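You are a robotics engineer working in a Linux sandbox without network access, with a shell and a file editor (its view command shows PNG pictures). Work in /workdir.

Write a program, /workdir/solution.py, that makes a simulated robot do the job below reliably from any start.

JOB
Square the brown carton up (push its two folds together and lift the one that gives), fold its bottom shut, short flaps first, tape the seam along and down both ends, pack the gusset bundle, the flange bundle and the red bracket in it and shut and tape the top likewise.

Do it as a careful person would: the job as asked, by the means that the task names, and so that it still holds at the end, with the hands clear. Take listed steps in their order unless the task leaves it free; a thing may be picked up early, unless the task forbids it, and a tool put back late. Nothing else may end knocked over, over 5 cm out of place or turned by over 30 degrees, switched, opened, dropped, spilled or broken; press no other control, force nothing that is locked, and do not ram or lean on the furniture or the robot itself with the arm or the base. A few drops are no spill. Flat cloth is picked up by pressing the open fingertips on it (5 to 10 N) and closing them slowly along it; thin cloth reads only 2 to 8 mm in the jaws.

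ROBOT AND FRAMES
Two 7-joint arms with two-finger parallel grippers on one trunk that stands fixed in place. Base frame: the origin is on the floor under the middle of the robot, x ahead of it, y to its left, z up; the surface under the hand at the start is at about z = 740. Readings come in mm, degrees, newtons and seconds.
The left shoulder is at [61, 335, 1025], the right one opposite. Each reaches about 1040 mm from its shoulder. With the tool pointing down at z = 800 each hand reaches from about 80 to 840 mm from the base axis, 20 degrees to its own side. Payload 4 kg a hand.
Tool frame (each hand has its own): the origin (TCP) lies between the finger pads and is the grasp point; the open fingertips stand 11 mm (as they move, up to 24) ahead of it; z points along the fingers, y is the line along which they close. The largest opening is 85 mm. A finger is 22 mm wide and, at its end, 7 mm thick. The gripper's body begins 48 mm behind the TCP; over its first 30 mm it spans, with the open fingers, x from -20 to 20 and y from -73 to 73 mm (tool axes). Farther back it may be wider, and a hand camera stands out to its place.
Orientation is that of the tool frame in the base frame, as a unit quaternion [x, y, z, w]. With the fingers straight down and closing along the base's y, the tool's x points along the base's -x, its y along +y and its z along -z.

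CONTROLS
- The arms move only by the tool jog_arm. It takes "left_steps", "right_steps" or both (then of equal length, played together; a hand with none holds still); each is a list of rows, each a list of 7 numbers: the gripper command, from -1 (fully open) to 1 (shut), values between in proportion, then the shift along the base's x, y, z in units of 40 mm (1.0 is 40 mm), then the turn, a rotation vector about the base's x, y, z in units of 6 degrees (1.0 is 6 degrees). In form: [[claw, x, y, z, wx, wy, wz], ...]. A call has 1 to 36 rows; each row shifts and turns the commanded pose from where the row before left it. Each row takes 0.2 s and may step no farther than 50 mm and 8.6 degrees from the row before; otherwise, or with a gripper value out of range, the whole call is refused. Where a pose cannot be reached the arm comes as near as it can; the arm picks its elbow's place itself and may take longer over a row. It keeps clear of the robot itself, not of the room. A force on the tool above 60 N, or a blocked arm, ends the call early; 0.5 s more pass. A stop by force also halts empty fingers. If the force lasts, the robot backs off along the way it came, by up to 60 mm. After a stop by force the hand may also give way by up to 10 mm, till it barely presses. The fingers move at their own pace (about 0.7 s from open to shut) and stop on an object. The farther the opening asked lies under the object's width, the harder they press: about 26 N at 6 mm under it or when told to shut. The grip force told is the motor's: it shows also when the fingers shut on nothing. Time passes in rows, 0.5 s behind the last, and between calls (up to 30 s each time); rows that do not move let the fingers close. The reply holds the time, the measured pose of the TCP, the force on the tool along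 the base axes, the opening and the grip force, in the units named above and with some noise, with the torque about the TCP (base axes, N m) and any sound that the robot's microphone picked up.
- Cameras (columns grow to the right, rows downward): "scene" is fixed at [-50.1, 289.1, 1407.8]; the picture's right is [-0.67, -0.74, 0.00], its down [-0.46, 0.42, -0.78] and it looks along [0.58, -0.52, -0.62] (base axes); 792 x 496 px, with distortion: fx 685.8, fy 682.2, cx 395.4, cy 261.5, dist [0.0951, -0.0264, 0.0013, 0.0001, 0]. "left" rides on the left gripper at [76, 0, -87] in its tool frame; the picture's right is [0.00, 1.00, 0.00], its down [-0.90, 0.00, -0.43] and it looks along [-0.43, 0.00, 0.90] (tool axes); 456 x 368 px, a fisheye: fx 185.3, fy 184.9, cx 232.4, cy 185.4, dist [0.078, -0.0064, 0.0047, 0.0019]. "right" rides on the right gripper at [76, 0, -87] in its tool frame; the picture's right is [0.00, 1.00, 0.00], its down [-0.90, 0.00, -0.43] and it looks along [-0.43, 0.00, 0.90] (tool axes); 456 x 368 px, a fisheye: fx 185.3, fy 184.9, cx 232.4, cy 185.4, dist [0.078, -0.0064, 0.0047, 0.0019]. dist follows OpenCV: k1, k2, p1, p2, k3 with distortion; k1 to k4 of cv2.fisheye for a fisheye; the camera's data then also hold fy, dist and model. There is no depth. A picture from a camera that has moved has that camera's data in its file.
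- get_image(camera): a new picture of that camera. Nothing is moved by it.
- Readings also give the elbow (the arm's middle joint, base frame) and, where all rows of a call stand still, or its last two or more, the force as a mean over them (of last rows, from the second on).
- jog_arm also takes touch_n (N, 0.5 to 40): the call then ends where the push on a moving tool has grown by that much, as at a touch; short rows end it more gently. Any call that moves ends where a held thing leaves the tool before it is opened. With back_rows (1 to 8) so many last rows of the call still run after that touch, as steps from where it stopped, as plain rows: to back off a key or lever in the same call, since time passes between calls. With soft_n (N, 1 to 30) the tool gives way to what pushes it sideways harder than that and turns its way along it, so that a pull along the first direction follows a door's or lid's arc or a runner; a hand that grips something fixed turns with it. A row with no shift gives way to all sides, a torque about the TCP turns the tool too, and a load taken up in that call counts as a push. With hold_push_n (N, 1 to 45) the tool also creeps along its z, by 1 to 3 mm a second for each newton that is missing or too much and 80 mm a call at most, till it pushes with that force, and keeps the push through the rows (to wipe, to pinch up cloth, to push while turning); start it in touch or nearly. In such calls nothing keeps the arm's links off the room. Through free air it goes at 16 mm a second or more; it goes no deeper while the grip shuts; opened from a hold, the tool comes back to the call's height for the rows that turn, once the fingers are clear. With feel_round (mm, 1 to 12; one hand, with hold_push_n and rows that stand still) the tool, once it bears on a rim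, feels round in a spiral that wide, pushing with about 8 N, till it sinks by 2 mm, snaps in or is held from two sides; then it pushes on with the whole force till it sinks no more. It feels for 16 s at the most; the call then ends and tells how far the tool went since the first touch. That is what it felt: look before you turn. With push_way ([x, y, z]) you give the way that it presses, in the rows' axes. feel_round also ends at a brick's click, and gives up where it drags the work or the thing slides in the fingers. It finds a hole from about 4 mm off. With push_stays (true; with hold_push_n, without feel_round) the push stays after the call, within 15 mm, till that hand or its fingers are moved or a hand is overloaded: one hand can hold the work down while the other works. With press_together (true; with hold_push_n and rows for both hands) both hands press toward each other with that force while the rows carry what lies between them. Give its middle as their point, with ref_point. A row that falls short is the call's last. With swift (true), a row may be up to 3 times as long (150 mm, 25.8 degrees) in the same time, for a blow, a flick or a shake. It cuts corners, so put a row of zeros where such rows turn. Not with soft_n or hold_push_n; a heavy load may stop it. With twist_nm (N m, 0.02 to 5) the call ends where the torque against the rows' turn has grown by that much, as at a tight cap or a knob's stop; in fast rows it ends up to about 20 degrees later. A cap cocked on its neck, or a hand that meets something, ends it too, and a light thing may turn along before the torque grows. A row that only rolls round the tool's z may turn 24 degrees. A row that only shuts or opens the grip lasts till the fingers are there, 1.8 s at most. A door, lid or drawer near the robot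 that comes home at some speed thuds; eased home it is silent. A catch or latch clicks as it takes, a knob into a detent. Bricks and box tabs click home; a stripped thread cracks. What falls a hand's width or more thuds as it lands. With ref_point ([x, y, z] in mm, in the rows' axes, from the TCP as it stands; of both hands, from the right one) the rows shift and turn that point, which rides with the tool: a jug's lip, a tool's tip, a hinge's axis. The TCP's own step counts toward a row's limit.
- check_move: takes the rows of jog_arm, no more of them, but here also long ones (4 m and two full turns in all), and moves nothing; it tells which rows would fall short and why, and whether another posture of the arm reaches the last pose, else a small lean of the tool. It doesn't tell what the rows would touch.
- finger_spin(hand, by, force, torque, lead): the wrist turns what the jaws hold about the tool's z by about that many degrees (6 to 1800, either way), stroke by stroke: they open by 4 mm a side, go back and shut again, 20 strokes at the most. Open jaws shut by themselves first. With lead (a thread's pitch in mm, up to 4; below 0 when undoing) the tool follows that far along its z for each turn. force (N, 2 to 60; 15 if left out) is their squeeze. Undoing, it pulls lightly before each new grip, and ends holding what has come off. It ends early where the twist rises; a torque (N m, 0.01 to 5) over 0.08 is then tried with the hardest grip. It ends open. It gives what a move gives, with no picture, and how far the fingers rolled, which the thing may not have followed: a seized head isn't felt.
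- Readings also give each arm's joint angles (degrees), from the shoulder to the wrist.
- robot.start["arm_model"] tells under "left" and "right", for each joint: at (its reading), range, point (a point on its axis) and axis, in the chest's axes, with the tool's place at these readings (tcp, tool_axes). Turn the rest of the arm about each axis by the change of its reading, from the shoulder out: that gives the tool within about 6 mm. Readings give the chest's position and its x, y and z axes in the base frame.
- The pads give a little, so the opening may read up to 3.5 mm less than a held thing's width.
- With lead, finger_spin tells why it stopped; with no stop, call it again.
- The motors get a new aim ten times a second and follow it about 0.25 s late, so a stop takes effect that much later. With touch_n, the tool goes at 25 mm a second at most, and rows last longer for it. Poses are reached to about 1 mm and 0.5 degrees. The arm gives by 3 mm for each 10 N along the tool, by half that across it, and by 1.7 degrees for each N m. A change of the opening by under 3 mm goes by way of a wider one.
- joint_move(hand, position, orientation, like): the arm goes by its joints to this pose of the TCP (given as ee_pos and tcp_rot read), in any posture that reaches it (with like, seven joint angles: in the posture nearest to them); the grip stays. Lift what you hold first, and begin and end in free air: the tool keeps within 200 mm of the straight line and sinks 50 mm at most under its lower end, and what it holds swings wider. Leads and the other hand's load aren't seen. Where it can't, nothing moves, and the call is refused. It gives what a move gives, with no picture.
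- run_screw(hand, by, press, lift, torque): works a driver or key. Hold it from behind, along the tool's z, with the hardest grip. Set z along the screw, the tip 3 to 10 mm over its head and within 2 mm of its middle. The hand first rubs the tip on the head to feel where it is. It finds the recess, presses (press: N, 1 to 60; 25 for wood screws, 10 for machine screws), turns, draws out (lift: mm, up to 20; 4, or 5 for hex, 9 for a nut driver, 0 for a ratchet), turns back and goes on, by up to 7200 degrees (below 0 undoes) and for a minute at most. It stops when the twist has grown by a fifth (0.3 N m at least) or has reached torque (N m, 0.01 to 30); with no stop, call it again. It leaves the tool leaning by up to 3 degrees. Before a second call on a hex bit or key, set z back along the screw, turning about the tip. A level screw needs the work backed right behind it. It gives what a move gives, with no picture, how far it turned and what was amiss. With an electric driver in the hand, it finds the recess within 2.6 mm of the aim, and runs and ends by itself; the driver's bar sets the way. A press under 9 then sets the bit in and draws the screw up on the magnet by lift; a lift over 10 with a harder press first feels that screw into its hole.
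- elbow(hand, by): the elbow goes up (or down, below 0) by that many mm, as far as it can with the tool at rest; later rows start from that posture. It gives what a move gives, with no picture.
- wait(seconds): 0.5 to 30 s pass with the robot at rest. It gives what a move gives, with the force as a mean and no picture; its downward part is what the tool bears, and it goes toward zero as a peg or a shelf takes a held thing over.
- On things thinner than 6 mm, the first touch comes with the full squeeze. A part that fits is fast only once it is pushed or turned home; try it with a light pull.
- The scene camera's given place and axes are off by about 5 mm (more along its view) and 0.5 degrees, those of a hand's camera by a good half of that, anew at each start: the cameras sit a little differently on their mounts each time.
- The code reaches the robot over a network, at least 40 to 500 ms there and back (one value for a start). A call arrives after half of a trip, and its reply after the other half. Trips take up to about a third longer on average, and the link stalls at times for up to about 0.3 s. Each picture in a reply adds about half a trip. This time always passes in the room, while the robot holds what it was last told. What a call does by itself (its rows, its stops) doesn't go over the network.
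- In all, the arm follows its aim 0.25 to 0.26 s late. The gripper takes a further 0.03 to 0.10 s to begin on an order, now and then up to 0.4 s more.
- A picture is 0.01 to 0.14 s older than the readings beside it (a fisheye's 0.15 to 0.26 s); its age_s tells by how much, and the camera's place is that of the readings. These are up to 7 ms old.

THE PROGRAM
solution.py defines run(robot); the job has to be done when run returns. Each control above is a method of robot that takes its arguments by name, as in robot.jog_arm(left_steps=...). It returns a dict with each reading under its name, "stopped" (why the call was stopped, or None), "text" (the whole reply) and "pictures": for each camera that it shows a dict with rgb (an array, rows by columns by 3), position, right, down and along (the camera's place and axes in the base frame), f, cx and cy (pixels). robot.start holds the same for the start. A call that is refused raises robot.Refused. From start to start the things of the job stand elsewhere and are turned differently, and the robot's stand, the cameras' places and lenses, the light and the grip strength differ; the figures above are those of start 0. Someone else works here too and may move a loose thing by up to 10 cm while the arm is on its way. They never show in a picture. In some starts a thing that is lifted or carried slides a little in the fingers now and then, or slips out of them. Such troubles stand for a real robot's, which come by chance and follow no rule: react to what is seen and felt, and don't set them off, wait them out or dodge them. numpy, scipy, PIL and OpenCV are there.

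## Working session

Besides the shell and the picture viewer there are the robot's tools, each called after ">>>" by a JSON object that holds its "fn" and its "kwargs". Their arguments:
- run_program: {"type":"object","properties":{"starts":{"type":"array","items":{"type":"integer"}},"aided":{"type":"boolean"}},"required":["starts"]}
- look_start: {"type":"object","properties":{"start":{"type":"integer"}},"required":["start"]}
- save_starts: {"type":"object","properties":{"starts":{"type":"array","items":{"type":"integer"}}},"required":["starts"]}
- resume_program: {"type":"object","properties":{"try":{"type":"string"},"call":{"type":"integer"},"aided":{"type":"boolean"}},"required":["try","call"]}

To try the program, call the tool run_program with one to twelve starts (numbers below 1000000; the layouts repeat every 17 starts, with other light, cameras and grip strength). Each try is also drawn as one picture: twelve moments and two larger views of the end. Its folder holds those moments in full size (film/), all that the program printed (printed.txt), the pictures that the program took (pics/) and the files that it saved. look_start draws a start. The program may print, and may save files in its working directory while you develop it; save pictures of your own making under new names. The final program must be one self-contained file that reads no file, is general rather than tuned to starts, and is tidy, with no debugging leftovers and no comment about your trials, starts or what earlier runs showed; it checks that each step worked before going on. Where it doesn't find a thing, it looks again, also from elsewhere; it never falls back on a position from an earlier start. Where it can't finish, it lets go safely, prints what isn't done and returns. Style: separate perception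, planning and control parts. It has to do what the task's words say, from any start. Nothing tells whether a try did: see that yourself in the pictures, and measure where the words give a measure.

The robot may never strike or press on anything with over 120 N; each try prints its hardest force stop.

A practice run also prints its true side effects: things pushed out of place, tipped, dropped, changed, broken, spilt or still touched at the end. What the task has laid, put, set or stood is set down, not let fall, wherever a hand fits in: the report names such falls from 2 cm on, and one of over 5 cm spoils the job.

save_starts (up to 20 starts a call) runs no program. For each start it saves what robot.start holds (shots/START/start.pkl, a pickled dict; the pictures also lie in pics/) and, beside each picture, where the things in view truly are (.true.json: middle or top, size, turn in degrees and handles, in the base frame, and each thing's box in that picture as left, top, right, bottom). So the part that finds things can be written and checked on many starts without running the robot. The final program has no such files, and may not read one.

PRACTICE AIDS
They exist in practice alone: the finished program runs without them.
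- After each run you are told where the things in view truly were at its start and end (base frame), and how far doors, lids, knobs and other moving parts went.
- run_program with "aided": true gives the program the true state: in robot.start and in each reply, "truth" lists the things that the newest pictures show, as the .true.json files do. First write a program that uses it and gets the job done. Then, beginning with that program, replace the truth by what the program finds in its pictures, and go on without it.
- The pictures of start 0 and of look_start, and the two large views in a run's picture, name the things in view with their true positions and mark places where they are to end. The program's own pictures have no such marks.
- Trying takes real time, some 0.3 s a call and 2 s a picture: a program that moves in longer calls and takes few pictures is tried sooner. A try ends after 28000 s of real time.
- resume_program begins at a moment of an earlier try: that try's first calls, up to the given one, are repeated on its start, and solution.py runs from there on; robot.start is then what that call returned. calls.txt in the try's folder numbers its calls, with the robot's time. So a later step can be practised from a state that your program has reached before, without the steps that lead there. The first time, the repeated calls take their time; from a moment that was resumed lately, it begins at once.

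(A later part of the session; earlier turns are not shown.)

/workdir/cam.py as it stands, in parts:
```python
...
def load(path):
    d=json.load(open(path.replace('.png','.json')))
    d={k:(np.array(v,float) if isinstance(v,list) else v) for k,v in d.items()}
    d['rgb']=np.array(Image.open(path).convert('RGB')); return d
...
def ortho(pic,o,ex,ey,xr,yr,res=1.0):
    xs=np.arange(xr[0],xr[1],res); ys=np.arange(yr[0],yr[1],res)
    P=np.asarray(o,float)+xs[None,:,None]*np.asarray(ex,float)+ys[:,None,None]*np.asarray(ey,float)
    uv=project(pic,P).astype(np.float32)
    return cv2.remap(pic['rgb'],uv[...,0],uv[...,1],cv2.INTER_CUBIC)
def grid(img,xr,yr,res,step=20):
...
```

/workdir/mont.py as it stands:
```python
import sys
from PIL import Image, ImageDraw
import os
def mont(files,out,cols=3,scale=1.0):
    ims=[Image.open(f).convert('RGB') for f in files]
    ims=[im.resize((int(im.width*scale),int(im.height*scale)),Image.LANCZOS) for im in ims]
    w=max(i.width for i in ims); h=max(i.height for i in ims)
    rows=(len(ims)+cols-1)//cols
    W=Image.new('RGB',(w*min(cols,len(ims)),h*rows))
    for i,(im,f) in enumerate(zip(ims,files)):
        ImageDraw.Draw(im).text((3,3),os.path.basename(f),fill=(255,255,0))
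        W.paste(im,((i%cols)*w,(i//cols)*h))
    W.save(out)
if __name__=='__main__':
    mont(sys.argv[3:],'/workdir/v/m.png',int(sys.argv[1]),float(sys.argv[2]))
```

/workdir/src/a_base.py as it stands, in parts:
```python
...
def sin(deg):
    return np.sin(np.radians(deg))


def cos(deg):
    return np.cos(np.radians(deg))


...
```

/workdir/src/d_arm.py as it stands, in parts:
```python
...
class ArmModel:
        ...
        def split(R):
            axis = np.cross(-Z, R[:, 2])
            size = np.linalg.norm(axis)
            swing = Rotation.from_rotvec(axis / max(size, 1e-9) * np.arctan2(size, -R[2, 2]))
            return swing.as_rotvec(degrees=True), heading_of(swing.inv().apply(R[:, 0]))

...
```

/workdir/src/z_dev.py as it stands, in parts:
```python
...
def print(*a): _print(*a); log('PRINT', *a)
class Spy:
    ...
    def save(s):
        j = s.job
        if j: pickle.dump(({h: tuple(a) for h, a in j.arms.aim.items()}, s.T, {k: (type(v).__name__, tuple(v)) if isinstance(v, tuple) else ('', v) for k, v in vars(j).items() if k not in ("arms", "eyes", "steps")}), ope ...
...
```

```bash
cd /workdir; show(){ sed -E 's/ q\[[^]]*\]//g; s/<lay_tape//; s/; the commanded.*//' runs/$1/log.txt | awk -v a=$2 -v b=$3 'match($0,/^\[([0-9]+)\]/){n=substr($0,2,RLENGTH-2)+0} n>=a && n<=b' | cut -c1-${4:-140}; }; declare -f show > show.sh; show 055_start14 90 144; echo; show 055_start14 303 343
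```

```text
[90] take_gun<tape 267s | r [470 -497 985] F[-1. 0.2 -5. ] g22/20 
   hold 47.2 [-57.1 -17.2   1.7]
[92] lay_tape<tape 270s | l [375 -151 1074] F[0.9 -0.4 0.2] g85/0 
   carton (Place(origin=array([ 411.9, -214.6,  864. ]), yaw=-147.0), Shape(lying=False, shear=89.0, short=98.35, long=53.3))
[94] lay_tape<tape 273s | l [274 -118 1075] F[0.1 0.3 -0.3] g85/0 
[95] lay_tape<tape 275s | l [272 -117 1005] F[0.4 -1. 0.6] g85/0 
[96] lay_tape<tape 276s | l [269 -121 1006] F[0.3 0.6 -0.3] g85/0 
[97] lay_tape<tape 281s | r [412 -431 1152] F[0.4 -0.4 -4.1] g22/20 
[98] lay_tape<tape 285s | r [560 -123 1052] F[0.5 0.4 -4.5] g22/21 
   hold 46.9 [-57.6 -17.3   1.9]
[100] lay_tape<tape 286s | r [560 -122 1052] F[0.4 0.4 -3.9] g22/20 
[101] lay_tape<tape 288s | l [348 -249 1006] F[-0.5 -0.3 -0.5] g85/0 
[102] hold_shut 291s | l [354 -250 935] F[-1. -1.2 7.8] g86/1 
[103] hold_shut 292s | l [354 -250 929] F[0.8 -1.7 9.7] g86/1 
[104] hold_shut 294s | l [353 -250 928] F[-0.3 0.8 20.1] g86/1 
[105] lay_tape<tape wait 296s | l [353 -250 928] F[-1.1 1.4 19.4] g86/1 | r [560 -123 1052] F[-0.5 0.5 -4.4] g22/20 
[106] press 298s | r [533 -140 1055] F[4.2 3.5 -5.2] g22/20 
[107] press 302s | r [532 -141 1110] F[4.4 2.4 -4.9] g22/21 !! heard: rip, rip
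[108] press 304s | r [528 -143 1120] F[3.2 1. -2.8] g22/20 !! heard: rip
[109] press 306s | r [529 -143 1121] F[3.1 0.2 -1. ] g22/21 
[110] press 307s | r [529 -143 1121] F[2.8 1.4 -1.5] g22/21 
[111] press 309s | r [528 -143 1124] F[1. 0.5 -0.1] g22/20 
[112] press 311s | r [521 -147 1125] F[0.1 0.1 -0.7] g22/20 
[113] press 313s | r [521 -147 1125] F[0. 0.2 0.7] g22/20 
[114] press 315s | r [521 -147 1125] F[0.1 0.1 0.7] g22/20 
[115] press 318s | r [483 -172 1125] F[-0.1 0.8 0.7] g22/20 !! heard: rip
[116] press 320s | r [482 -172 1125] F[0.8 0.3 0.1] g22/20 
[117] press 322s | r [482 -172 1125] F[0.9 0. 2.6] g22/20 
[118] leave_top 325s | l [282 -139 996] F[-0.5 -0.3 0.3] g85/0 
[119] press 330s | r [395 -228 1126] F[0.5 0.1 1.2] g22/20 !! heard: rip, rip, rip
[120] press 332s | r [395 -228 1126] F[-0.8 0.5 0.5] g22/21 
[121] press 334s | r [395 -228 1126] F[-0.1 0.1 -0.6] g22/20 
[122] press 340s | r [284 -300 1119] F[-0.2 -0.1 -0.9] g22/20 !! heard: rip, rip
[123] press 342s | r [285 -300 1118] F[-0.1 -0.1 0.2] g22/21 !! heard: rip
[124] press 344s | r [285 -300 1118] F[-0.2 -0.2 -0.3] g22/21 
[125] press 349s | r [204 -353 1068] F[-0.7 -0.7 -1.3] g22/21 
[126] press 351s | r [204 -353 1067] F[-0.3 -0.5 -0.1] g22/21 
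[127] lay_tape<tape 353s | l [416 -207 966] F[0.2 -0.3 -0.3] g85/0 
[128] hold_shut 355s | l [415 -206 930] F[0.3 -0.4 0.1] g85/0 
[129] hold_shut 356s | l [415 -207 928] F[1.1 0.6 9.1] g85/0 
[130] hold_shut 358s | l [416 -208 928] F[-1.3 1. 19.4] g85/0 
[131] lay_tape<tape 363s | r [150 -387 1005] F[-1. -0.2 -4.5] g22/21 
[132] press 365s | r [161 -380 1007] F[-3. -1.4 -3.7] g22/20 !! heard: rip
[133] press 367s | r [161 -380 1008] F[-4.4 -2.3 -2.8] g22/20 
[134] press 370s | r [162 -380 961] F[-4.5 -3.8 -3.8] g22/21 !! heard: rip
[135] press 375s | r [203 -353 1019] F[-2.1 -1.6 -5.1] g22/21 
[136] press 376s | r [204 -352 1019] F[-4.1 -2.3 -2.9] g22/21 
[137] press 379s | r [213 -346 1027] F[-2.1 -1.4 -4. ] g22/20 
[138] press 380s | r [214 -345 1028] F[-3.3 -2.9 -2.6] g22/21 
[139] press 383s | r [222 -340 1035] F[-3. -2.9 -2.1] g22/21 !! heard: snap
[140] lay_tape<tape 386s | r [185 -364 1025] F[-0.1 -0.2 -4.8] g22/20 
[141] leave_top 389s | l [344 -98 997] F[-0.4 0. 0. ] g85/0 
[142] lay_tape<tape 394s | l [400 143 1077] F[0.2 0. 0.5] g85/0 
[143] lay_tape<tape 397s | r [323 -480 1154] F[-0.6 0.2 -4.8] g22/21 
   hold 46.2 [-56.9 -17.2   1.7]

[303] lay_tape<tape 780s | l [371 -153 1074] F[-0.2 0.2 -0.1] g85/0 
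   carton (Place(origin=array([ 415.1, -210.4,  790. ]), yaw=-147.0), Shape(lying=False, shear=88.7, short=88.1, long=53.2))
[305] lay_tape<tape 784s | l [270 -120 1074] F[0.1 -0.2 0.1] g85/0 
[306] lay_tape<tape 786s | l [272 -119 929] F[0.3 0.5 0. ] g85/0 
[307] lay_tape<tape 790s | r [417 -426 1076] F[-1. -0.5 -4.5] g22/20 
[308] lay_tape<tape 794s | r [560 -117 972] F[0.2 -0.4 -4. ] g22/20 
   hold 48.3 [-54.2 -16.8   3.4]
[310] lay_tape<tape 796s | r [561 -118 972] F[0.9 -0.5 -3.4] g22/21 
[311] lay_tape<tape 798s | l [353 -246 929] F[0.2 0. 0.4] g85/0 
[312] lay_tape<tape 799s | l [354 -244 932] F[0.7 -0.3 0. ] g85/0 
[313] hold_shut 802s | l [352 -244 862] F[0.2 0.4 8.7] g86/1 
[314] hold_shut 803s | l [352 -244 855] F[0.7 -2. 10.4] g86/2 
[315] hold_shut 804s | l [352 -244 854] F[-0.8 -0.6 16.6] g86/1 
[316] lay_tape<tape wait 806s | l [352 -244 854] F[-0.3 0.3 17.8] g86/1 | r [560 -118 972] F[-0.7 -0.3 -4.8] g22/20 
[317] press 809s | r [535 -134 975] F[4.5 2.3 -4.6] g22/20 !! heard: rip
[318] press 812s | r [534 -135 1030] F[4.8 2.2 -4.6] g22/21 !! heard: rip, snap, rip, rip
[319] press 814s | r [532 -136 1042] F[2.3 1.9 -1.6] g22/20 !! heard: rip
[320] press 816s | r [531 -136 1045] F[1.3 1.5 -1.2] g22/21 
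[321] press 818s | r [526 -139 1046] F[5.4 2.9 0.9] g22/21 
[322] press 820s | r [526 -139 1046] F[4.6 3.5 -0.1] g22/21 
[323] press 822s | r [526 -139 1046] F[4.3 2.2 0.4] g22/21 
[324] press 825s | r [486 -165 1048] F[0.4 0.5 -1.1] g22/20 !! heard: rip
[325] press 827s | r [486 -165 1048] F[1.3 -0.2 4.5] g22/21 
[326] leave_top 830s | l [281 -134 923] F[0. -0.4 0. ] g85/0 
[327] press 835s | r [400 -221 1050] F[0.8 1. 5.2] g22/20 !! heard: rip, rip, rip
[328] press 842s | r [290 -293 1043] F[1.6 -0.1 3.2] g22/20 !! heard: rip, rip, rip, rip
[329] press 847s | r [210 -345 992] F[-0.5 0.6 0.2] g22/20 
[330] lay_tape<tape 849s | l [417 -198 893] F[0.7 -0.2 -0.8] g85/0 
[331] lay_tape<tape 850s | l [416 -203 892] F[0.1 0.5 -0.5] g85/0 
[332] hold_shut 852s | l [415 -205 857] F[0.7 0.1 1. ] g85/0 
[333] hold_shut 854s | l [415 -206 854] F[-0.6 1.3 9.5] g86/0 
[334] hold_shut 855s | l [415 -206 854] F[-3.9 4. 21.1] g86/1 
[335] lay_tape<tape 860s | r [159 -380 930] F[0.6 -0.4 -4.1] g22/21 
[336] press 862s | r [167 -375 932] F[-4.7 -3.1 -4.3] g22/21 !! heard: rip
[337] press 865s | r [166 -376 885] F[-4.3 -3.4 -3.1] g22/20 !! heard: rip, snap, rip
[338] press 870s | r [206 -348 943] F[-4. -2.3 -3.4] g22/20 
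[339] lay_tape<tape 872s | r [190 -361 947] F[0.1 -0.2 -4.3] g22/20 
[340] leave_top 875s | l [347 -97 923] F[0.7 0.1 0.1] g85/0 
[341] lay_tape<tape 881s | l [399 142 1076] F[-0.3 0. 0.4] g85/0 
[342] lay_tape<tape 884s | r [329 -472 1077] F[0.2 0.1 -4.2] g22/20 !! heard: snap
   hold 47.2 [-54.3 -17.7   3.2]
```

```bash
cd /workdir; ls runs/055_start14/film; ls runs/055_start14/ds | grep png | sort -n | tr '\n' ' '; cd runs/055_start14/ds; python3 /workdir/mont.py 2 1.6 $(ls *.png | sort -n | tail -4)
```

```text
00_0s.png
01_30s.png
02_62s.png
03_107s.png
04_157s.png
05_217s.png
06_270s.png
07_340s.png
08_430s.png
09_600s.png
10_743s.png
11_908s.png
4.png 9.png 10.png 20.png 25.png 26.png 38.png 41.png 42.png 51.png 53.png 54.png 63.png 67.png 68.png 79.png 83.png 91.png 93.png 99.png 144.png 155.png 160.png 161.png 173.png 174.png 186.png 189.png 193.png 199.png 206.png 209.png 212.png 218.png 225.png 228.png 232.png 239.png 246.png 250.png 251.png 260.png 263.png 264.png 274.png 278.png 279.png 290.png 294.png 301.png 304.png 309.png 343.png 354.png 
```

View /workdir/v/m.png

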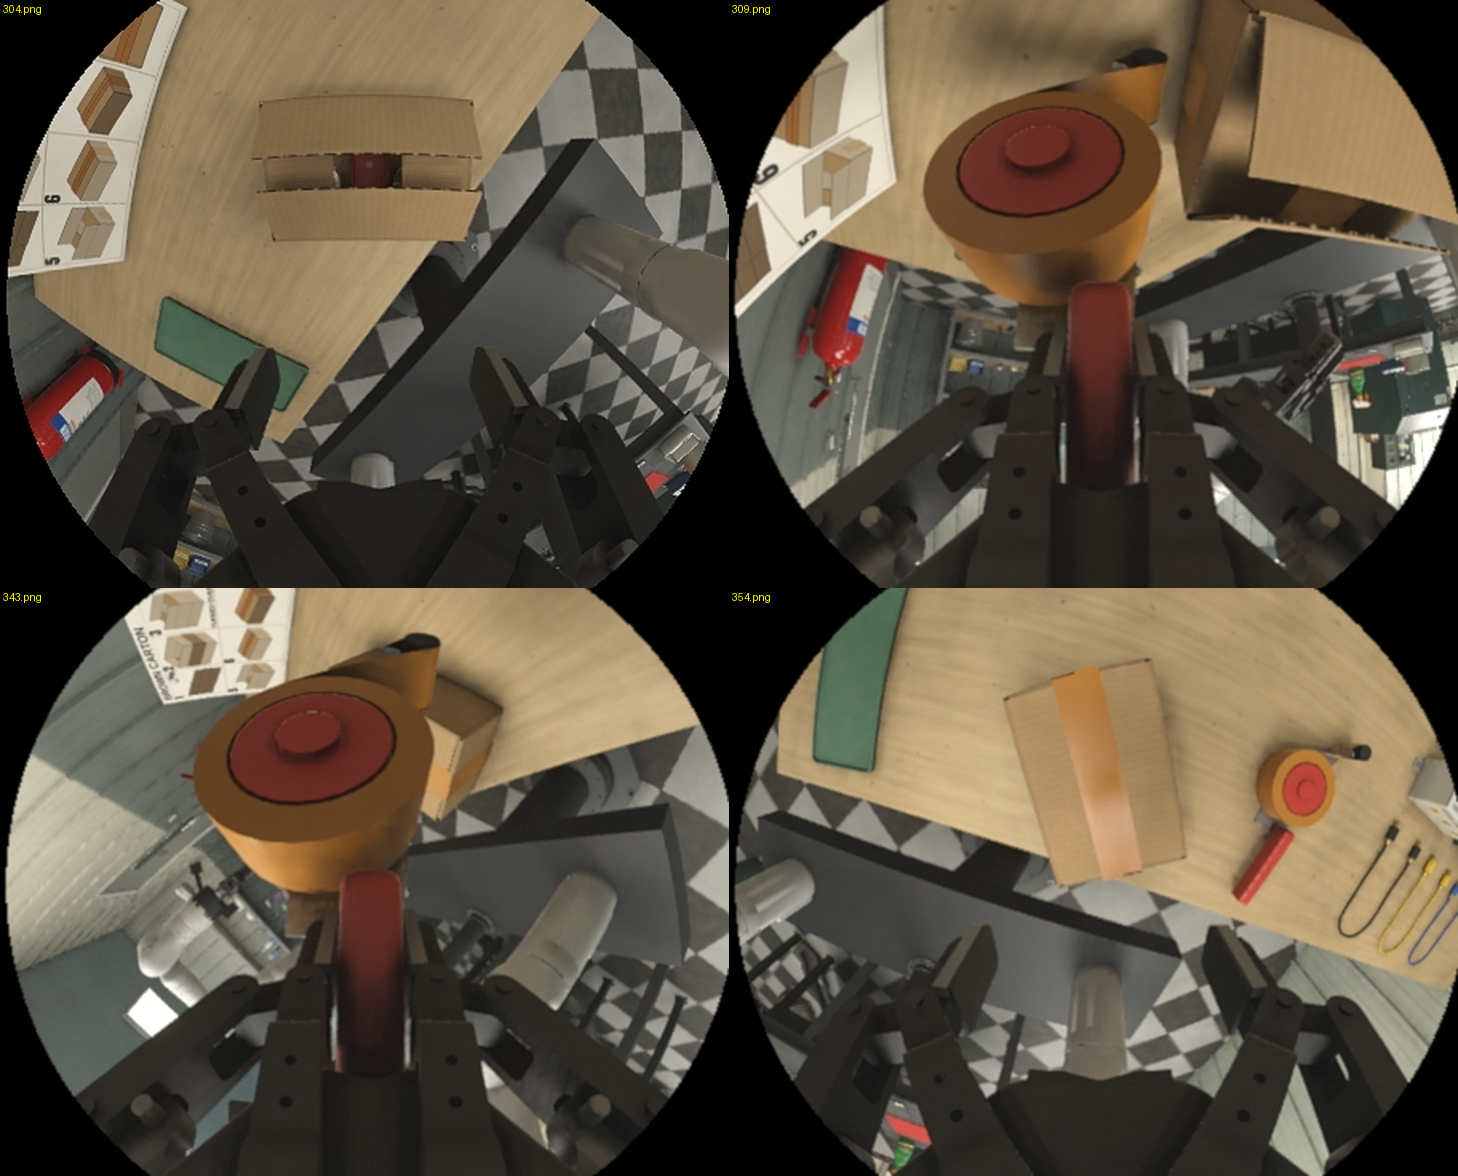

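View /workdir/runs/055_start14/film.png

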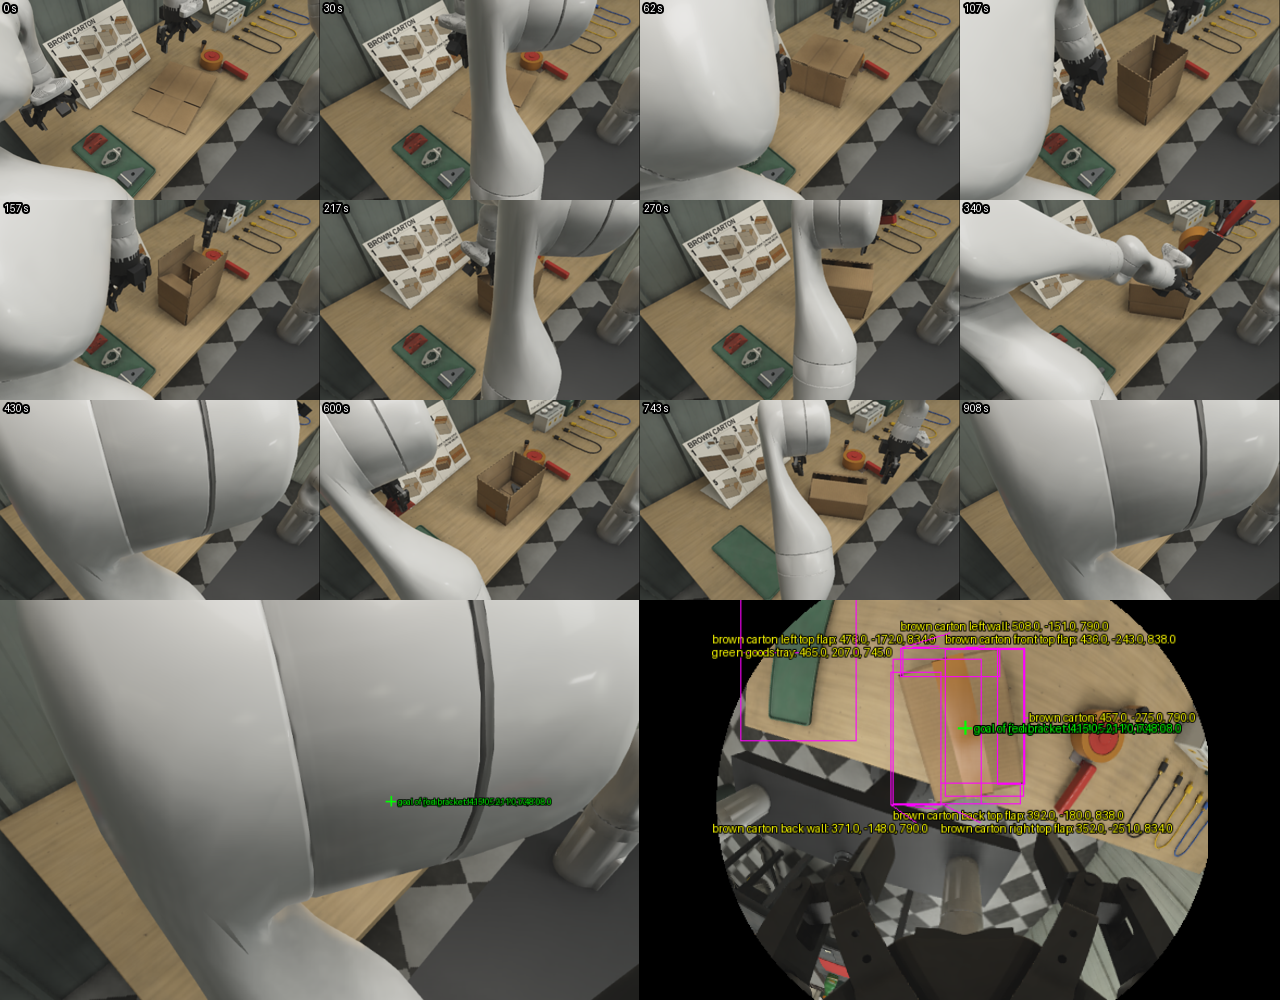

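```bash
cd /workdir; python3 - <<'EOF'
import glob,json,pickle
from cam import *
best=[]
for s in (14,0,2,11):
    T={}
    for f in glob.glob(f'shots/{s}/pics/*.true.json'):
        for t in json.load(open(f))['things']: T[t['name']]=t
    if 'carton leaflet' in T: print(s,T['carton leaflet'])
im=Image.open('runs/055_start14/film/00_0s.png'); print(im.size)
im=Image.open(glob.glob('shots/14/pics/*scene.png')[0]); im=im.crop((90,0,400,280)).resize((1240,1120),Image.LANCZOS); im.save('v/m.png')
EOF
```

```text
14 {'name': 'carton leaflet', 'centre': [836.0, -70.0, 873.0], 'size': [420.0, 193.0, 265.0], 'yaw': -83.0, 'tilt': 0, 'foot_top_z': [740.0, 1005.0], 'box': [1, 206, 198, 384]}
0 {'name': 'carton leaflet', 'centre': [795.0, -274.0, 873.0], 'size': [420.0, 193.0, 265.0], 'yaw': -86.0, 'tilt': 0, 'foot_top_z': [740.0, 1005.0], 'box': [14, 193, 195, 338]}
11 {'name': 'carton leaflet', 'centre': [805.0, -285.0, 873.0], 'size': [420.0, 193.0, 265.0], 'yaw': -101.0, 'tilt': 0, 'foot_top_z': [740.0, 1005.0], 'box': [17, 206, 186, 343]}
(640, 400)
```

View /workdir/v/m.png

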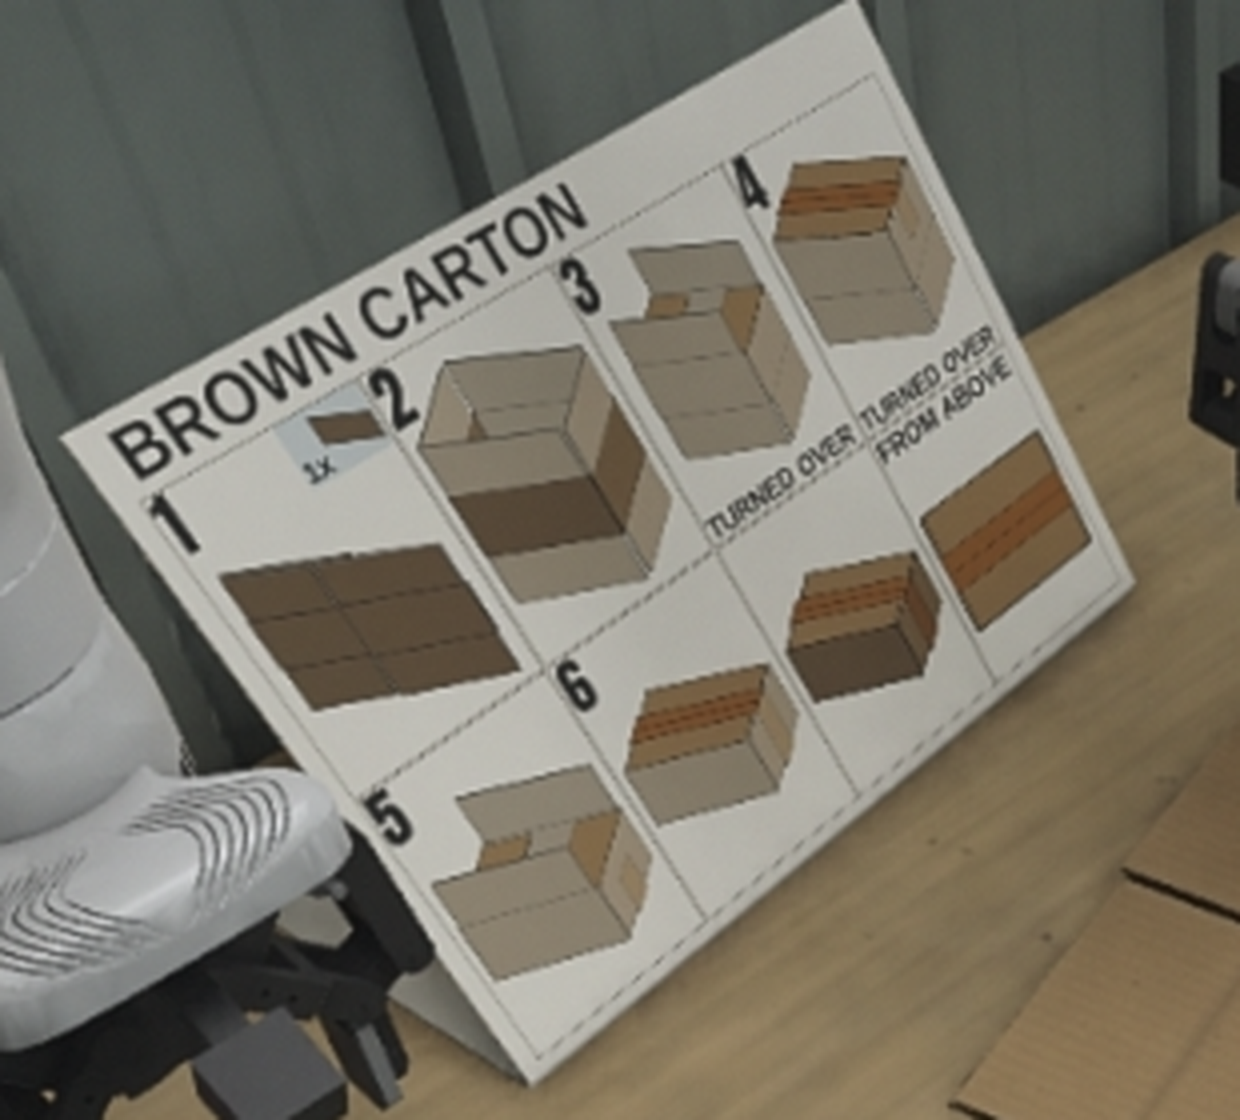

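```bash
cd /workdir; cat > ds.py <<'EOF'
import pickle,glob,cv2,numpy as np
from cam import *
np.set_printoptions(precision=1,suppress=True,linewidth=200)
def get(run,n):
    d=pickle.load(open(f'/workdir/runs/{run}/ds/{n}.pkl','rb')); p={k:(np.array(v,float) if isinstance(v,(list,tuple)) else v) for k,v in d['pic'].items()}
    p['rgb']=cv2.imread(f'/workdir/runs/{run}/ds/{n}.png')[...,::-1].copy(); d['pic']=p; return d
def ids(run): return sorted(int(f.split('/')[-1][:-4]) for f in glob.glob(f'/workdir/runs/{run}/ds/*.pkl'))
def save(ims,cols,out='/workdir/v/m.png'):
    h=max(i.shape[0] for i in ims); w=max(i.shape[1] for i in ims); W=np.zeros((h*((len(ims)+cols-1)//cols),w*min(cols,len(ims)),3),np.uint8)
    for k,i in enumerate(ims): W[k//cols*h:k//cols*h+i.shape[0],k%cols*w:k%cols*w+i.shape[1]]=i
    cv2.imwrite(out,W[...,::-1])
EOF
python3 - <<'EOF'
from ds import *
ims=[]
for run,ns in (('055_start14',[(173,-1),(174,1),(250,-1),(251,1),(343,1)]),):
  for n,e in ns:
    d=get(run,n); o,yaw=d['carton']; print(n,d['tag'],d['camera'],o,yaw)
    al=np.array([np.cos(np.radians(yaw)),np.sin(np.radians(yaw)),0]); ac=np.cross([0,0,1],al)
    im=ortho(d['pic'],o+e*114*al,ac,[0,0,-1],(-90,90),(-70,70),0.4); im=np.clip(im*1.8,0,255).astype(np.uint8)
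    ims.append(grid(im,(-90,90),(-70,70),0.4))
save(ims,3)
EOF
```

```text
173 carton_stayed<reach_carton<carry<turn_over left [ 440. -195.  864.] -90.0
174 carton_stayed<reach_carton<carry<turn_over right [ 440. -195.  864.] -90.0
250 carton_stayed<reach_carton<fold<fold_short left [ 443.5 -194.   790. ] -90.76730831508969
251 carton_stayed<reach_carton<fold<fold_short right [ 443.5 -194.   790. ] -90.76730831508969
343 see_hold<lay_tape<tape right [ 415.1 -210.4  790. ] -147.0
```

View /workdir/v/m.png

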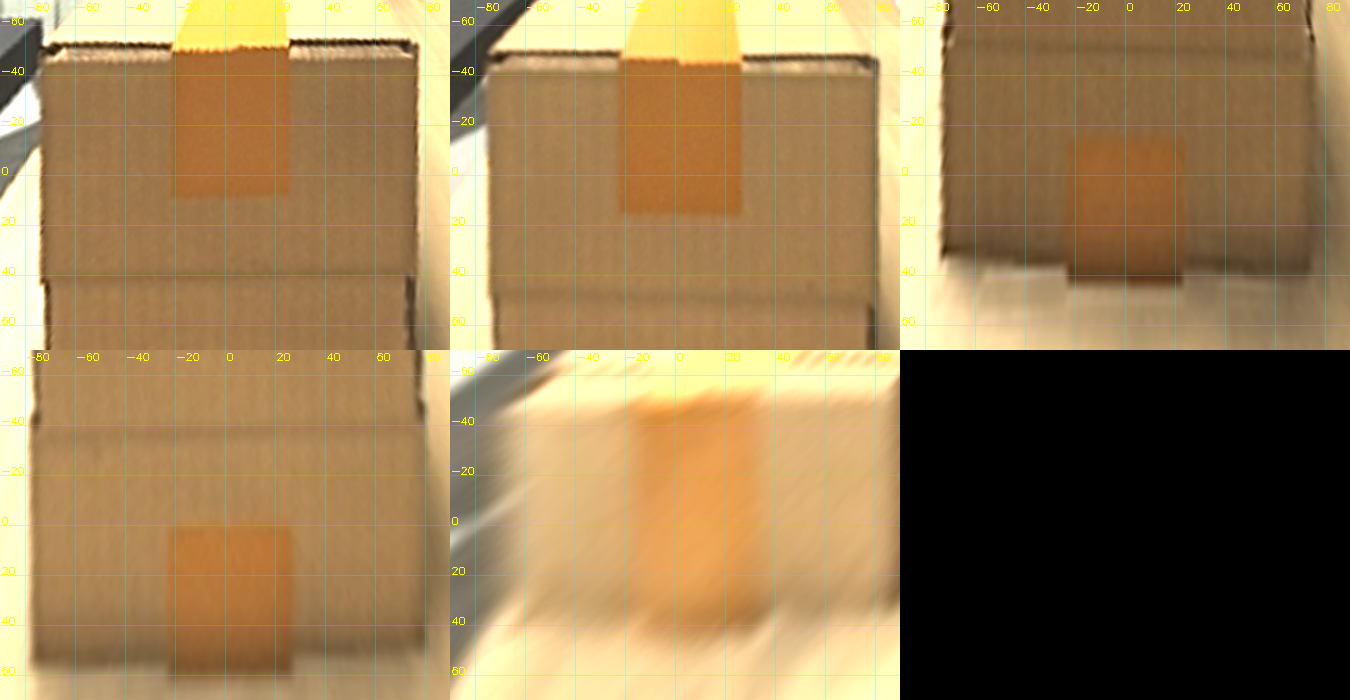

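```bash
cd /workdir; . show.sh; show 055_start7 98 115 150; echo; show 055_start1 109 136 150; echo; show 055_start1 322 339 150; grep -E "^\[(127|128|129|390|395)\]" runs/055_start1/log.txt | cut -c1-200
```

```text
[98] lay_tape<tape wait 290s | l [352 -246 928] F[1.1 0.1 18.6] g86/3 | r [558 -125 1051] F[0.1 -0.5 -4.5] g22/33 
[99] press 293s | r [534 -141 1053] F[3.7 4. -3.6] g22/32 
[100] press 297s | r [532 -142 1109] F[3.9 3.5 -5.8] g22/32 !! heard: rip, rip
[101] press 299s | r [530 -143 1120] F[3. 1.3 -0.6] g22/32 !! heard: rip
[102] press 301s | r [529 -145 1124] F[1.2 0. -1.5] g22/33 
[103] press 303s | r [528 -144 1124] F[-0.3 -0.6 -2.7] g22/32 
[104] press 305s | r [529 -144 1124] F[-0.4 0.6 -2.1] g22/32 
[105] press 307s | r [522 -149 1124] F[-0.6 0.3 0.1] g22/32 
[106] press 309s | r [522 -148 1124] F[-0.3 1. -0.5] g22/33 
[107] press 311s | r [522 -148 1123] F[0. -0.2 0.9] g22/32 
[108] press 314s | r [484 -173 1124] F[0.1 0.9 0. ] g22/32 !! heard: rip
[109] press 316s | r [484 -173 1124] F[1.3 0. -0.4] g22/32 
[110] press 318s | r [484 -173 1124] F[-0.3 0.7 -0.5] g22/32 !! heard: rip
[111] leave_top 319s | l [352 -245 942] F[-0.8 -0.1 1.2] g85/0 !! stopped in row 3 (left hand): the held thing left the tool
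[112] press 324s | r [411 -221 1127] F[18.9 12.2 2.7] g22/32 !! heard: rip
[113] press 331s | r [303 -287 1126] F[26.1 25.4 3.3] g44/33 
[114] press 334s | r [258 -318 1119] F[0. -0.4 0.4] g0/25 !! heard: snap, thud / stopped in row 10 (right hand): the held thing left the tool
[115] put_gun_back<tape 338s | r [566 -526 1015] F[-0.2 0.3 0.7] g0/24 !! heard: thud, thud

[109] press 314s | r [521 -150 1124] F[1.1 0.3 2.1] g22/41 
[110] press 318s | r [482 -175 1124] F[-0.1 0.4 0.7] g22/41 !! heard: rip
[111] press 319s | r [482 -175 1124] F[0.4 0.8 2.1] g22/41 !! heard: rip
[112] press 321s | r [483 -174 1124] F[-0.8 -0.2 0.8] g22/40 
[113] leave_top 322s | l [352 -245 947] F[0.5 -1. 2.1] g85/0 !! heard: rip / stopped in row 4 (left hand): the held thing left the tool
[114] press 328s | r [412 -219 1128] F[21.7 14.8 2.1] g22/41 !! heard: rip
[115] press 330s | r [412 -220 1128] F[21.2 14.5 2.5] g22/41 
[116] press 331s | r [412 -219 1128] F[21.2 14.7 1.7] g22/41 
[117] press 338s | r [305 -285 1128] F[32.6 28.8 1.6] g43/42 
[118] press 340s | r [305 -285 1128] F[32.7 28.7 1.9] g43/42 
[119] press 342s | r [305 -285 1128] F[31.5 28.4 0.8] g43/42 
[120] press 347s | r [208 -343 1078] F[-0.8 -0.2 -1.2] g22/42 !! heard: snap
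[121] press 349s | r [208 -343 1078] F[-0.2 0.1 -2.1] g22/42 
[122] press 351s | r [208 -343 1078] F[-0.8 -0.2 -2.1] g22/42 
[123] lay_tape<tape 353s | l [415 -203 962] F[-0.1 -0.1 -0.2] g85/0 
[124] lay_tape<tape 354s | l [414 -206 967] F[0.2 -0.6 0.3] g85/0 
[125] hold_shut 356s | l [413 -207 932] F[0.2 -0.6 0.5] g85/0 
[126] hold_shut 358s | l [414 -208 928] F[-1.2 0.8 6.5] g86/0 
[127] hold_shut 359s | l [414 -209 928] F[0.9 0.9 17.1] g86/1 
[128] lay_tape<tape 364s | r [158 -374 1022] F[10.5 5.4 22.1] g35/42 !! the right upper arm leant on something, up to 26 N
[129] press 366s | r [177 -364 1019] F[3.6 -2.6 2. ] g34/42 !! the right upper arm leant on something, up to 26 N
[130] press 368s | r [186 -358 1018] F[1.7 -1.4 0.7] g31/42 !! the right upper arm leant on something, up to 9 N
[131] press 370s | r [187 -357 1018] F[-2.7 -2.8 -0.4] g31/42 !! the right upper arm leant on something, up to 5 N
[132] press 374s | r [190 -355 970] F[-4.9 -3. -1.3] g30/42 !! the right upper arm leant on something, up to 9 N
[133] press 378s | r [217 -338 1029] F[-2.5 -2.4 -3.4] g25/42 
[134] lay_tape<tape 380s | r [200 -349 1036] F[-0.6 0.1 -4.1] g22/42 
[135] leave_top 384s | l [344 -97 998] F[0.5 0.1 0. ] g85/0 
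[136] lay_tape<tape 389s | l [398 143 1078] F[-0.3 -1.1 -0.3] g85/0 

[322] press 846s | r [534 -137 977] F[5.4 2.3 -4.9] g22/41 !! heard: rip
[323] press 850s | r [535 -137 1032] F[5.4 2.4 -4.1] g22/41 !! heard: rip, snap, rip, rip
[324] press 852s | r [531 -139 1044] F[2.6 1. -0.8] g22/41 !! heard: rip
[325] press 854s | r [531 -139 1044] F[3.2 2.6 -1.5] g22/41 
[326] press 855s | r [529 -139 1047] F[1.8 0.1 -0.7] g22/41 
[327] press 857s | r [529 -140 1048] F[0.9 1. -1.6] g22/41 
[328] press 859s | r [530 -139 1048] F[1.3 -0.1 -1.6] g22/41 
[329] press 861s | r [523 -144 1049] F[-0.1 0.5 0.5] g22/41 
[330] press 863s | r [523 -144 1049] F[-0.4 0.7 0.1] g22/41 
[331] press 865s | r [523 -144 1048] F[0.6 1.3 -0.4] g22/40 
[332] press 868s | r [484 -168 1048] F[0.7 0.5 2.9] g22/41 !! heard: rip
[333] leave_top 869s | l [353 -246 868] F[0.3 -0.4 2.3] g85/0 !! stopped in row 3 (left hand): the held thing left the tool
[334] press 874s | r [411 -216 1051] F[19.6 12. 2.3] g22/41 !! heard: rip, rip
[335] press 876s | r [411 -216 1051] F[19.2 13.1 2.1] g22/41 
[336] press 878s | r [411 -216 1051] F[19.8 12.8 1.7] g22/41 
[337] press 885s | r [304 -284 1050] F[31.2 27.8 3.3] g44/41 
[338] press 888s | r [231 -329 1037] F[-0.6 -0.5 -0.3] g0/34 !! heard: snap, thud / stopped in row 16 (right hand): the held thing left the tool
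[339] put_gun_back<tape 893s | r [403 -603 996] F[-0.6 0.7 0.1] g0/34 
[127] hold_shut<lay_tape 359s | l [414 -209 928] F[0.9 0.9 17.1] g86/1 q[1 71 -81 90 48 34 30] 
[128] lay_tape<tape 364s | r [158 -374 1022] F[10.5 5.4 22.1] g35/42 q[-132 57 -72 125 -7 84 13] !! the right upper arm leant on something, up to 26 N
[129] press<lay_tape 366s | r [177 -364 1019] F[3.6 -2.6 2. ] g34/42 q[-128 58 -73 127 -8 80 14] !! the right upper arm leant on something, up to 26 N
[390] press<lay_tape 1020s | r [199 -332 994] F[8.5 0.4 3.7] g22/41 q[-121 77 -100 132 10 69 -36] !! the right upper arm leant on something, up to 9 N
[395] lay_tape<tape 1033s | r [142 -364 931] F[2.1 -5.5 -1.1] g22/41 q[-135 98 -90 128 21 84 -22] !! the right upper arm leant on something, up to 19 N
```

```bash
cd /workdir; . show.sh; show 055_start0 371 396 130; echo; grep -n "PRINT" runs/055_start8/log.txt; tail -75 runs/055_start8/log.txt | head -42 | cut -c1-210 | sed -E 's/; the commanded.*//'
```

```text
[371] press 973s | r [520 -147 1048] F[0.5 0. 0.7] g22/25 
[372] press 975s | r [520 -147 1048] F[0. 0.7 0.3] g22/25 
[373] press 978s | r [481 -171 1048] F[0. -0.2 0.8] g22/25 !! heard: rip, rip
[374] press 980s | r [481 -171 1048] F[0. -0.1 1.8] g22/26 
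[375] leave_top 983s | l [283 -135 924] F[-0.5 0.4 -0.8] g85/0 
[376] press 988s | r [393 -226 1049] F[0.9 0.2 0.5] g22/25 !! heard: rip, rip, rip
[377] press 990s | r [393 -226 1049] F[-0.4 -0.1 0.4] g22/26 
[378] press 992s | r [393 -226 1049] F[0.2 -0.7 1.6] g22/25 
[379] press 999s | r [282 -294 1042] F[-1. 0. -0.6] g22/25 
[380] press 1001s | r [282 -294 1042] F[0. -1. -0.4] g22/25 !! heard: snap, rip
[381] press 1002s | r [282 -294 1042] F[0.1 -1. 0.9] g22/26 
[382] press 1008s | r [201 -344 992] F[-1.1 -1.2 -0.3] g22/25 
[383] lay_tape<tape 1010s | l [413 -207 894] F[0.6 1. 0.3] g85/0 
[384] hold_shut 1012s | l [414 -207 858] F[-0.1 0.6 0.1] g85/0 
[385] hold_shut 1014s | l [414 -208 854] F[-0.6 1.9 8.3] g86/0 
[386] hold_shut 1015s | l [414 -208 854] F[-2.5 5.2 19.1] g86/0 
[387] lay_tape<tape 1021s | r [147 -378 930] F[0.5 0.2 -4.1] g22/25 
[388] press 1023s | r [159 -370 932] F[-3. -1.1 -4.4] g22/26 
[389] press 1025s | r [159 -370 932] F[-4.3 -3.1 -3.8] g22/25 !! heard: rip
[390] press 1028s | r [158 -370 885] F[-3.9 -3.4 -2.7] g22/25 !! heard: snap, rip
[391] press 1033s | r [200 -345 943] F[-3.2 -1.3 -3.6] g22/25 
[392] lay_tape<tape 1035s | r [182 -357 948] F[-0.1 -0.1 -4.5] g22/25 
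[393] leave_top 1038s | l [347 -97 922] F[1.1 0.2 0.2] g85/0 
[394] lay_tape<tape 1044s | l [400 144 1077] F[-0.1 0.7 0.2] g85/0 
[395] lay_tape<tape 1047s | r [316 -472 1076] F[-0.3 -0.7 -3.9] g22/26 !! heard: snap
   hold 42.5 [-54.6 -17.   -0.2]

15:PRINT Trying to square the carton up: the carton is not to be seen.
356:PRINT Trying to tape the top: a hand was stopped (stopped in row 11 (right hand): the arm was blocked; the commanded pose is now the measured one).
367:PRINT Trying to tape the top: the right hand cannot get to where it is needed.
378:PRINT Trying to tape the top: the right hand cannot get to where it is needed.
380:PRINT Not done: tape the top.
[309] descend<take_gun 814s | r [449 -640 774] F[-1.2 0.2 0.4] g45/0 q[-70 47 -31 108 16 20 45] 
[310] grip_lightly<take_gun 817s | r [449 -639 774] F[0.8 0.5 0.6] g22/11 q[-70 47 -31 108 16 20 45] 
[311] take_gun<tape 820s | r [488 -633 866] F[-0.5 1. -4.4] g22/10 q[-69 39 -37 100 13 34 41] 
[312] take_gun<tape 822s | r [489 -633 866] F[0.3 0.5 -2.9] g22/35 q[-69 39 -37 100 13 34 41] 
[313] take_gun<tape 824s | r [489 -633 986] F[0.5 -0.2 -3.5] g22/35 q[-72 30 -42 90 7 53 43] 
   hold 44.2 [-53.8 -16.9  -0.7]
[315] lay_tape<tape 828s | l [372 -150 1077] F[-0.3 0.1 -0.3] g85/0 q[46 41 -28 46 18 97 -9] 
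   carton (Place(origin=array([ 414.2, -213.7,  790. ]), yaw=-148.0), Shape(lying=False, shear=89.4, short=87.6, long=53.2))
[317] lay_tape<tape 831s | l [271 -117 1074] F[0.1 0.4 0.1] g85/0 q[-16 29 -78 110 -18 29 65] 
[318] lay_tape<tape 833s | l [272 -116 932] F[-0.9 -0.2 0.7] g85/0 q[-5 46 -66 123 -10 5 72] 
[319] lay_tape<tape 838s | r [411 -428 1075] F[0.1 0.3 -4.2] g22/35 q[-71 38 -40 86 -27 96 -2] 
[320] lay_tape<tape 842s | r [560 -123 974] F[0. -0.1 -4.6] g22/35 q[-11 52 -28 61 -21 87 -64] 
   hold 43.8 [-54.6 -17.3  -0.6]
[322] lay_tape<tape 844s | r [560 -123 974] F[0. -0.6 -4.3] g22/35 q[-11 52 -28 61 -21 88 -64] 
[323] lay_tape<tape 846s | l [349 -243 929] F[0.4 -0.2 -1.1] g85/0 q[14 52 -54 96 -8 17 68] 
[324] lay_tape<tape 848s | l [353 -245 932] F[0. -0.2 0.3] g85/0 q[14 52 -53 94 -9 18 67] 
[325] hold_shut<lay_tape 851s | l [356 -245 864] F[0.7 -1.2 7.9] g86/1 q[14 60 -53 97 -6 11 71] 
[326] hold_shut<lay_tape 852s | l [356 -246 856] F[0.4 0.5 9.6] g86/3 q[15 61 -52 96 -5 10 71] 
[327] hold_shut<lay_tape 854s | l [356 -246 854] F[0.6 2.8 19. ] g86/4 q[14 62 -53 96 -5 10 71] 
[328] lay_tape<tape wait 856s | l [356 -246 854] F[-0.1 0.9 18.1] g86/4 q[14 62 -53 96 -5 10 71] | r [561 -122 975] F[-0.2 0.3 -4.1] g22/35 q[-11 52 -28 61 -21 88 -64] 
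[329] press<lay_tape 859s | r [536 -139 977] F[4. 2.7 -3.7] g22/36 q[-15 48 -29 70 -22 84 -59] !! heard: rip
[330] press<lay_tape 862s | r [534 -139 1033] F[4.2 3.2 -3.1] g22/35 q[-14 45 -29 65 -24 90 -63] !! heard: rip, snap, rip, rip
[331] press<lay_tape 864s | r [530 -141 1044] F[2.6 1.8 -3.4] g22/36 q[-14 44 -29 64 -24 92 -64] !! heard: rip
[332] press<lay_tape 866s | r [531 -141 1044] F[2.9 0.9 -1.8] g22/35 q[-14 44 -29 64 -24 92 -64] 
[333] press<lay_tape 868s | r [531 -141 1044] F[1.8 2.3 -1.4] g22/36 q[-14 44 -29 64 -24 92 -64] 
[334] press<lay_tape 870s | r [529 -141 1047] F[1. -0.7 -2.6] g22/35 q[-14 44 -29 63 -24 93 -66] 
[335] press<lay_tape 872s | r [529 -142 1047] F[1.3 1.2 -3. ] g22/36 q[-14 44 -29 63 -24 94 -65] 
[336] press<lay_tape 874s | r [529 -141 1047] F[0.4 0.5 -1.4] g22/35 q[-14 44 -29 63 -24 94 -66] 
[337] press<lay_tape 876s | r [523 -146 1048] F[1. 0.6 0.3] g22/36 q[-15 44 -29 64 -24 94 -65] 
[338] press<lay_tape 878s | r [523 -145 1048] F[0.6 -0.3 0.2] g22/35 q[-14 43 -29 64 -24 93 -65] 
[339] press<lay_tape 880s | r [523 -145 1048] F[0.1 0.3 0.1] g22/34 q[-14 43 -29 64 -24 94 -65] 
[340] press<lay_tape 883s | r [484 -169 1048] F[-0.3 -0.3 0. ] g22/35 q[-19 38 -29 74 -24 91 -61] !! heard: rip
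[341] press<lay_tape 885s | r [484 -169 1048] F[0.5 0.2 0. ] g22/35 q[-19 38 -29 74 -24 91 -61] 
[342] press<lay_tape 887s | r [483 -169 1048] F[-0.3 -0.3 0.9] g22/36 q[-19 38 -29 74 -24 91 -61] 
[343] leave_top<lay_tape 888s | l [354 -245 869] F[0. -0.1 0. ] g86/0 q[15 59 -53 96 -5 12 70] !! stopped in row 3 (left hand): the held thing left the tool
[344] press<lay_tape 894s | r [412 -217 1052] F[21.6 13.6 2.4] g22/35 q[-35 27 -31 95 -30 85 -41] !! heard: rip, rip
[345] press<lay_tape 896s | r [412 -217 1052] F[21.4 13.6 2. ] g22/36 q[-35 27 -31 95 -30 85 -41] 
[346] press<lay_tape 897s | r [412 -217 1052] F[21. 13. 1.6] g22/35 q[-35 27 -31 95 -30 85 -41] 
[347] press<lay_tape 904s | r [310 -278 1052] F[29.3 24.6 -1.5] g44/36 q[-59 14 -26 117 -36 87 -2] 
[348] press<lay_tape 906s | r [310 -278 1052] F[29.9 24. -1.6] g44/36 q[-59 14 -26 117 -36 87 -2] 
[349] press<lay_tape 908s | r [310 -278 1052] F[29.3 24.3 -0.8] g44/36 q[-59 14 -26 117 -36 87 -2] 
[350] press<lay_tape 911s | r [293 -296 1059] F[4.2 3.1 7.7] g30/33 q[-71 17 -22 126 -40 90 22] !! stopped in row 11 (right hand): the arm was blocked
```

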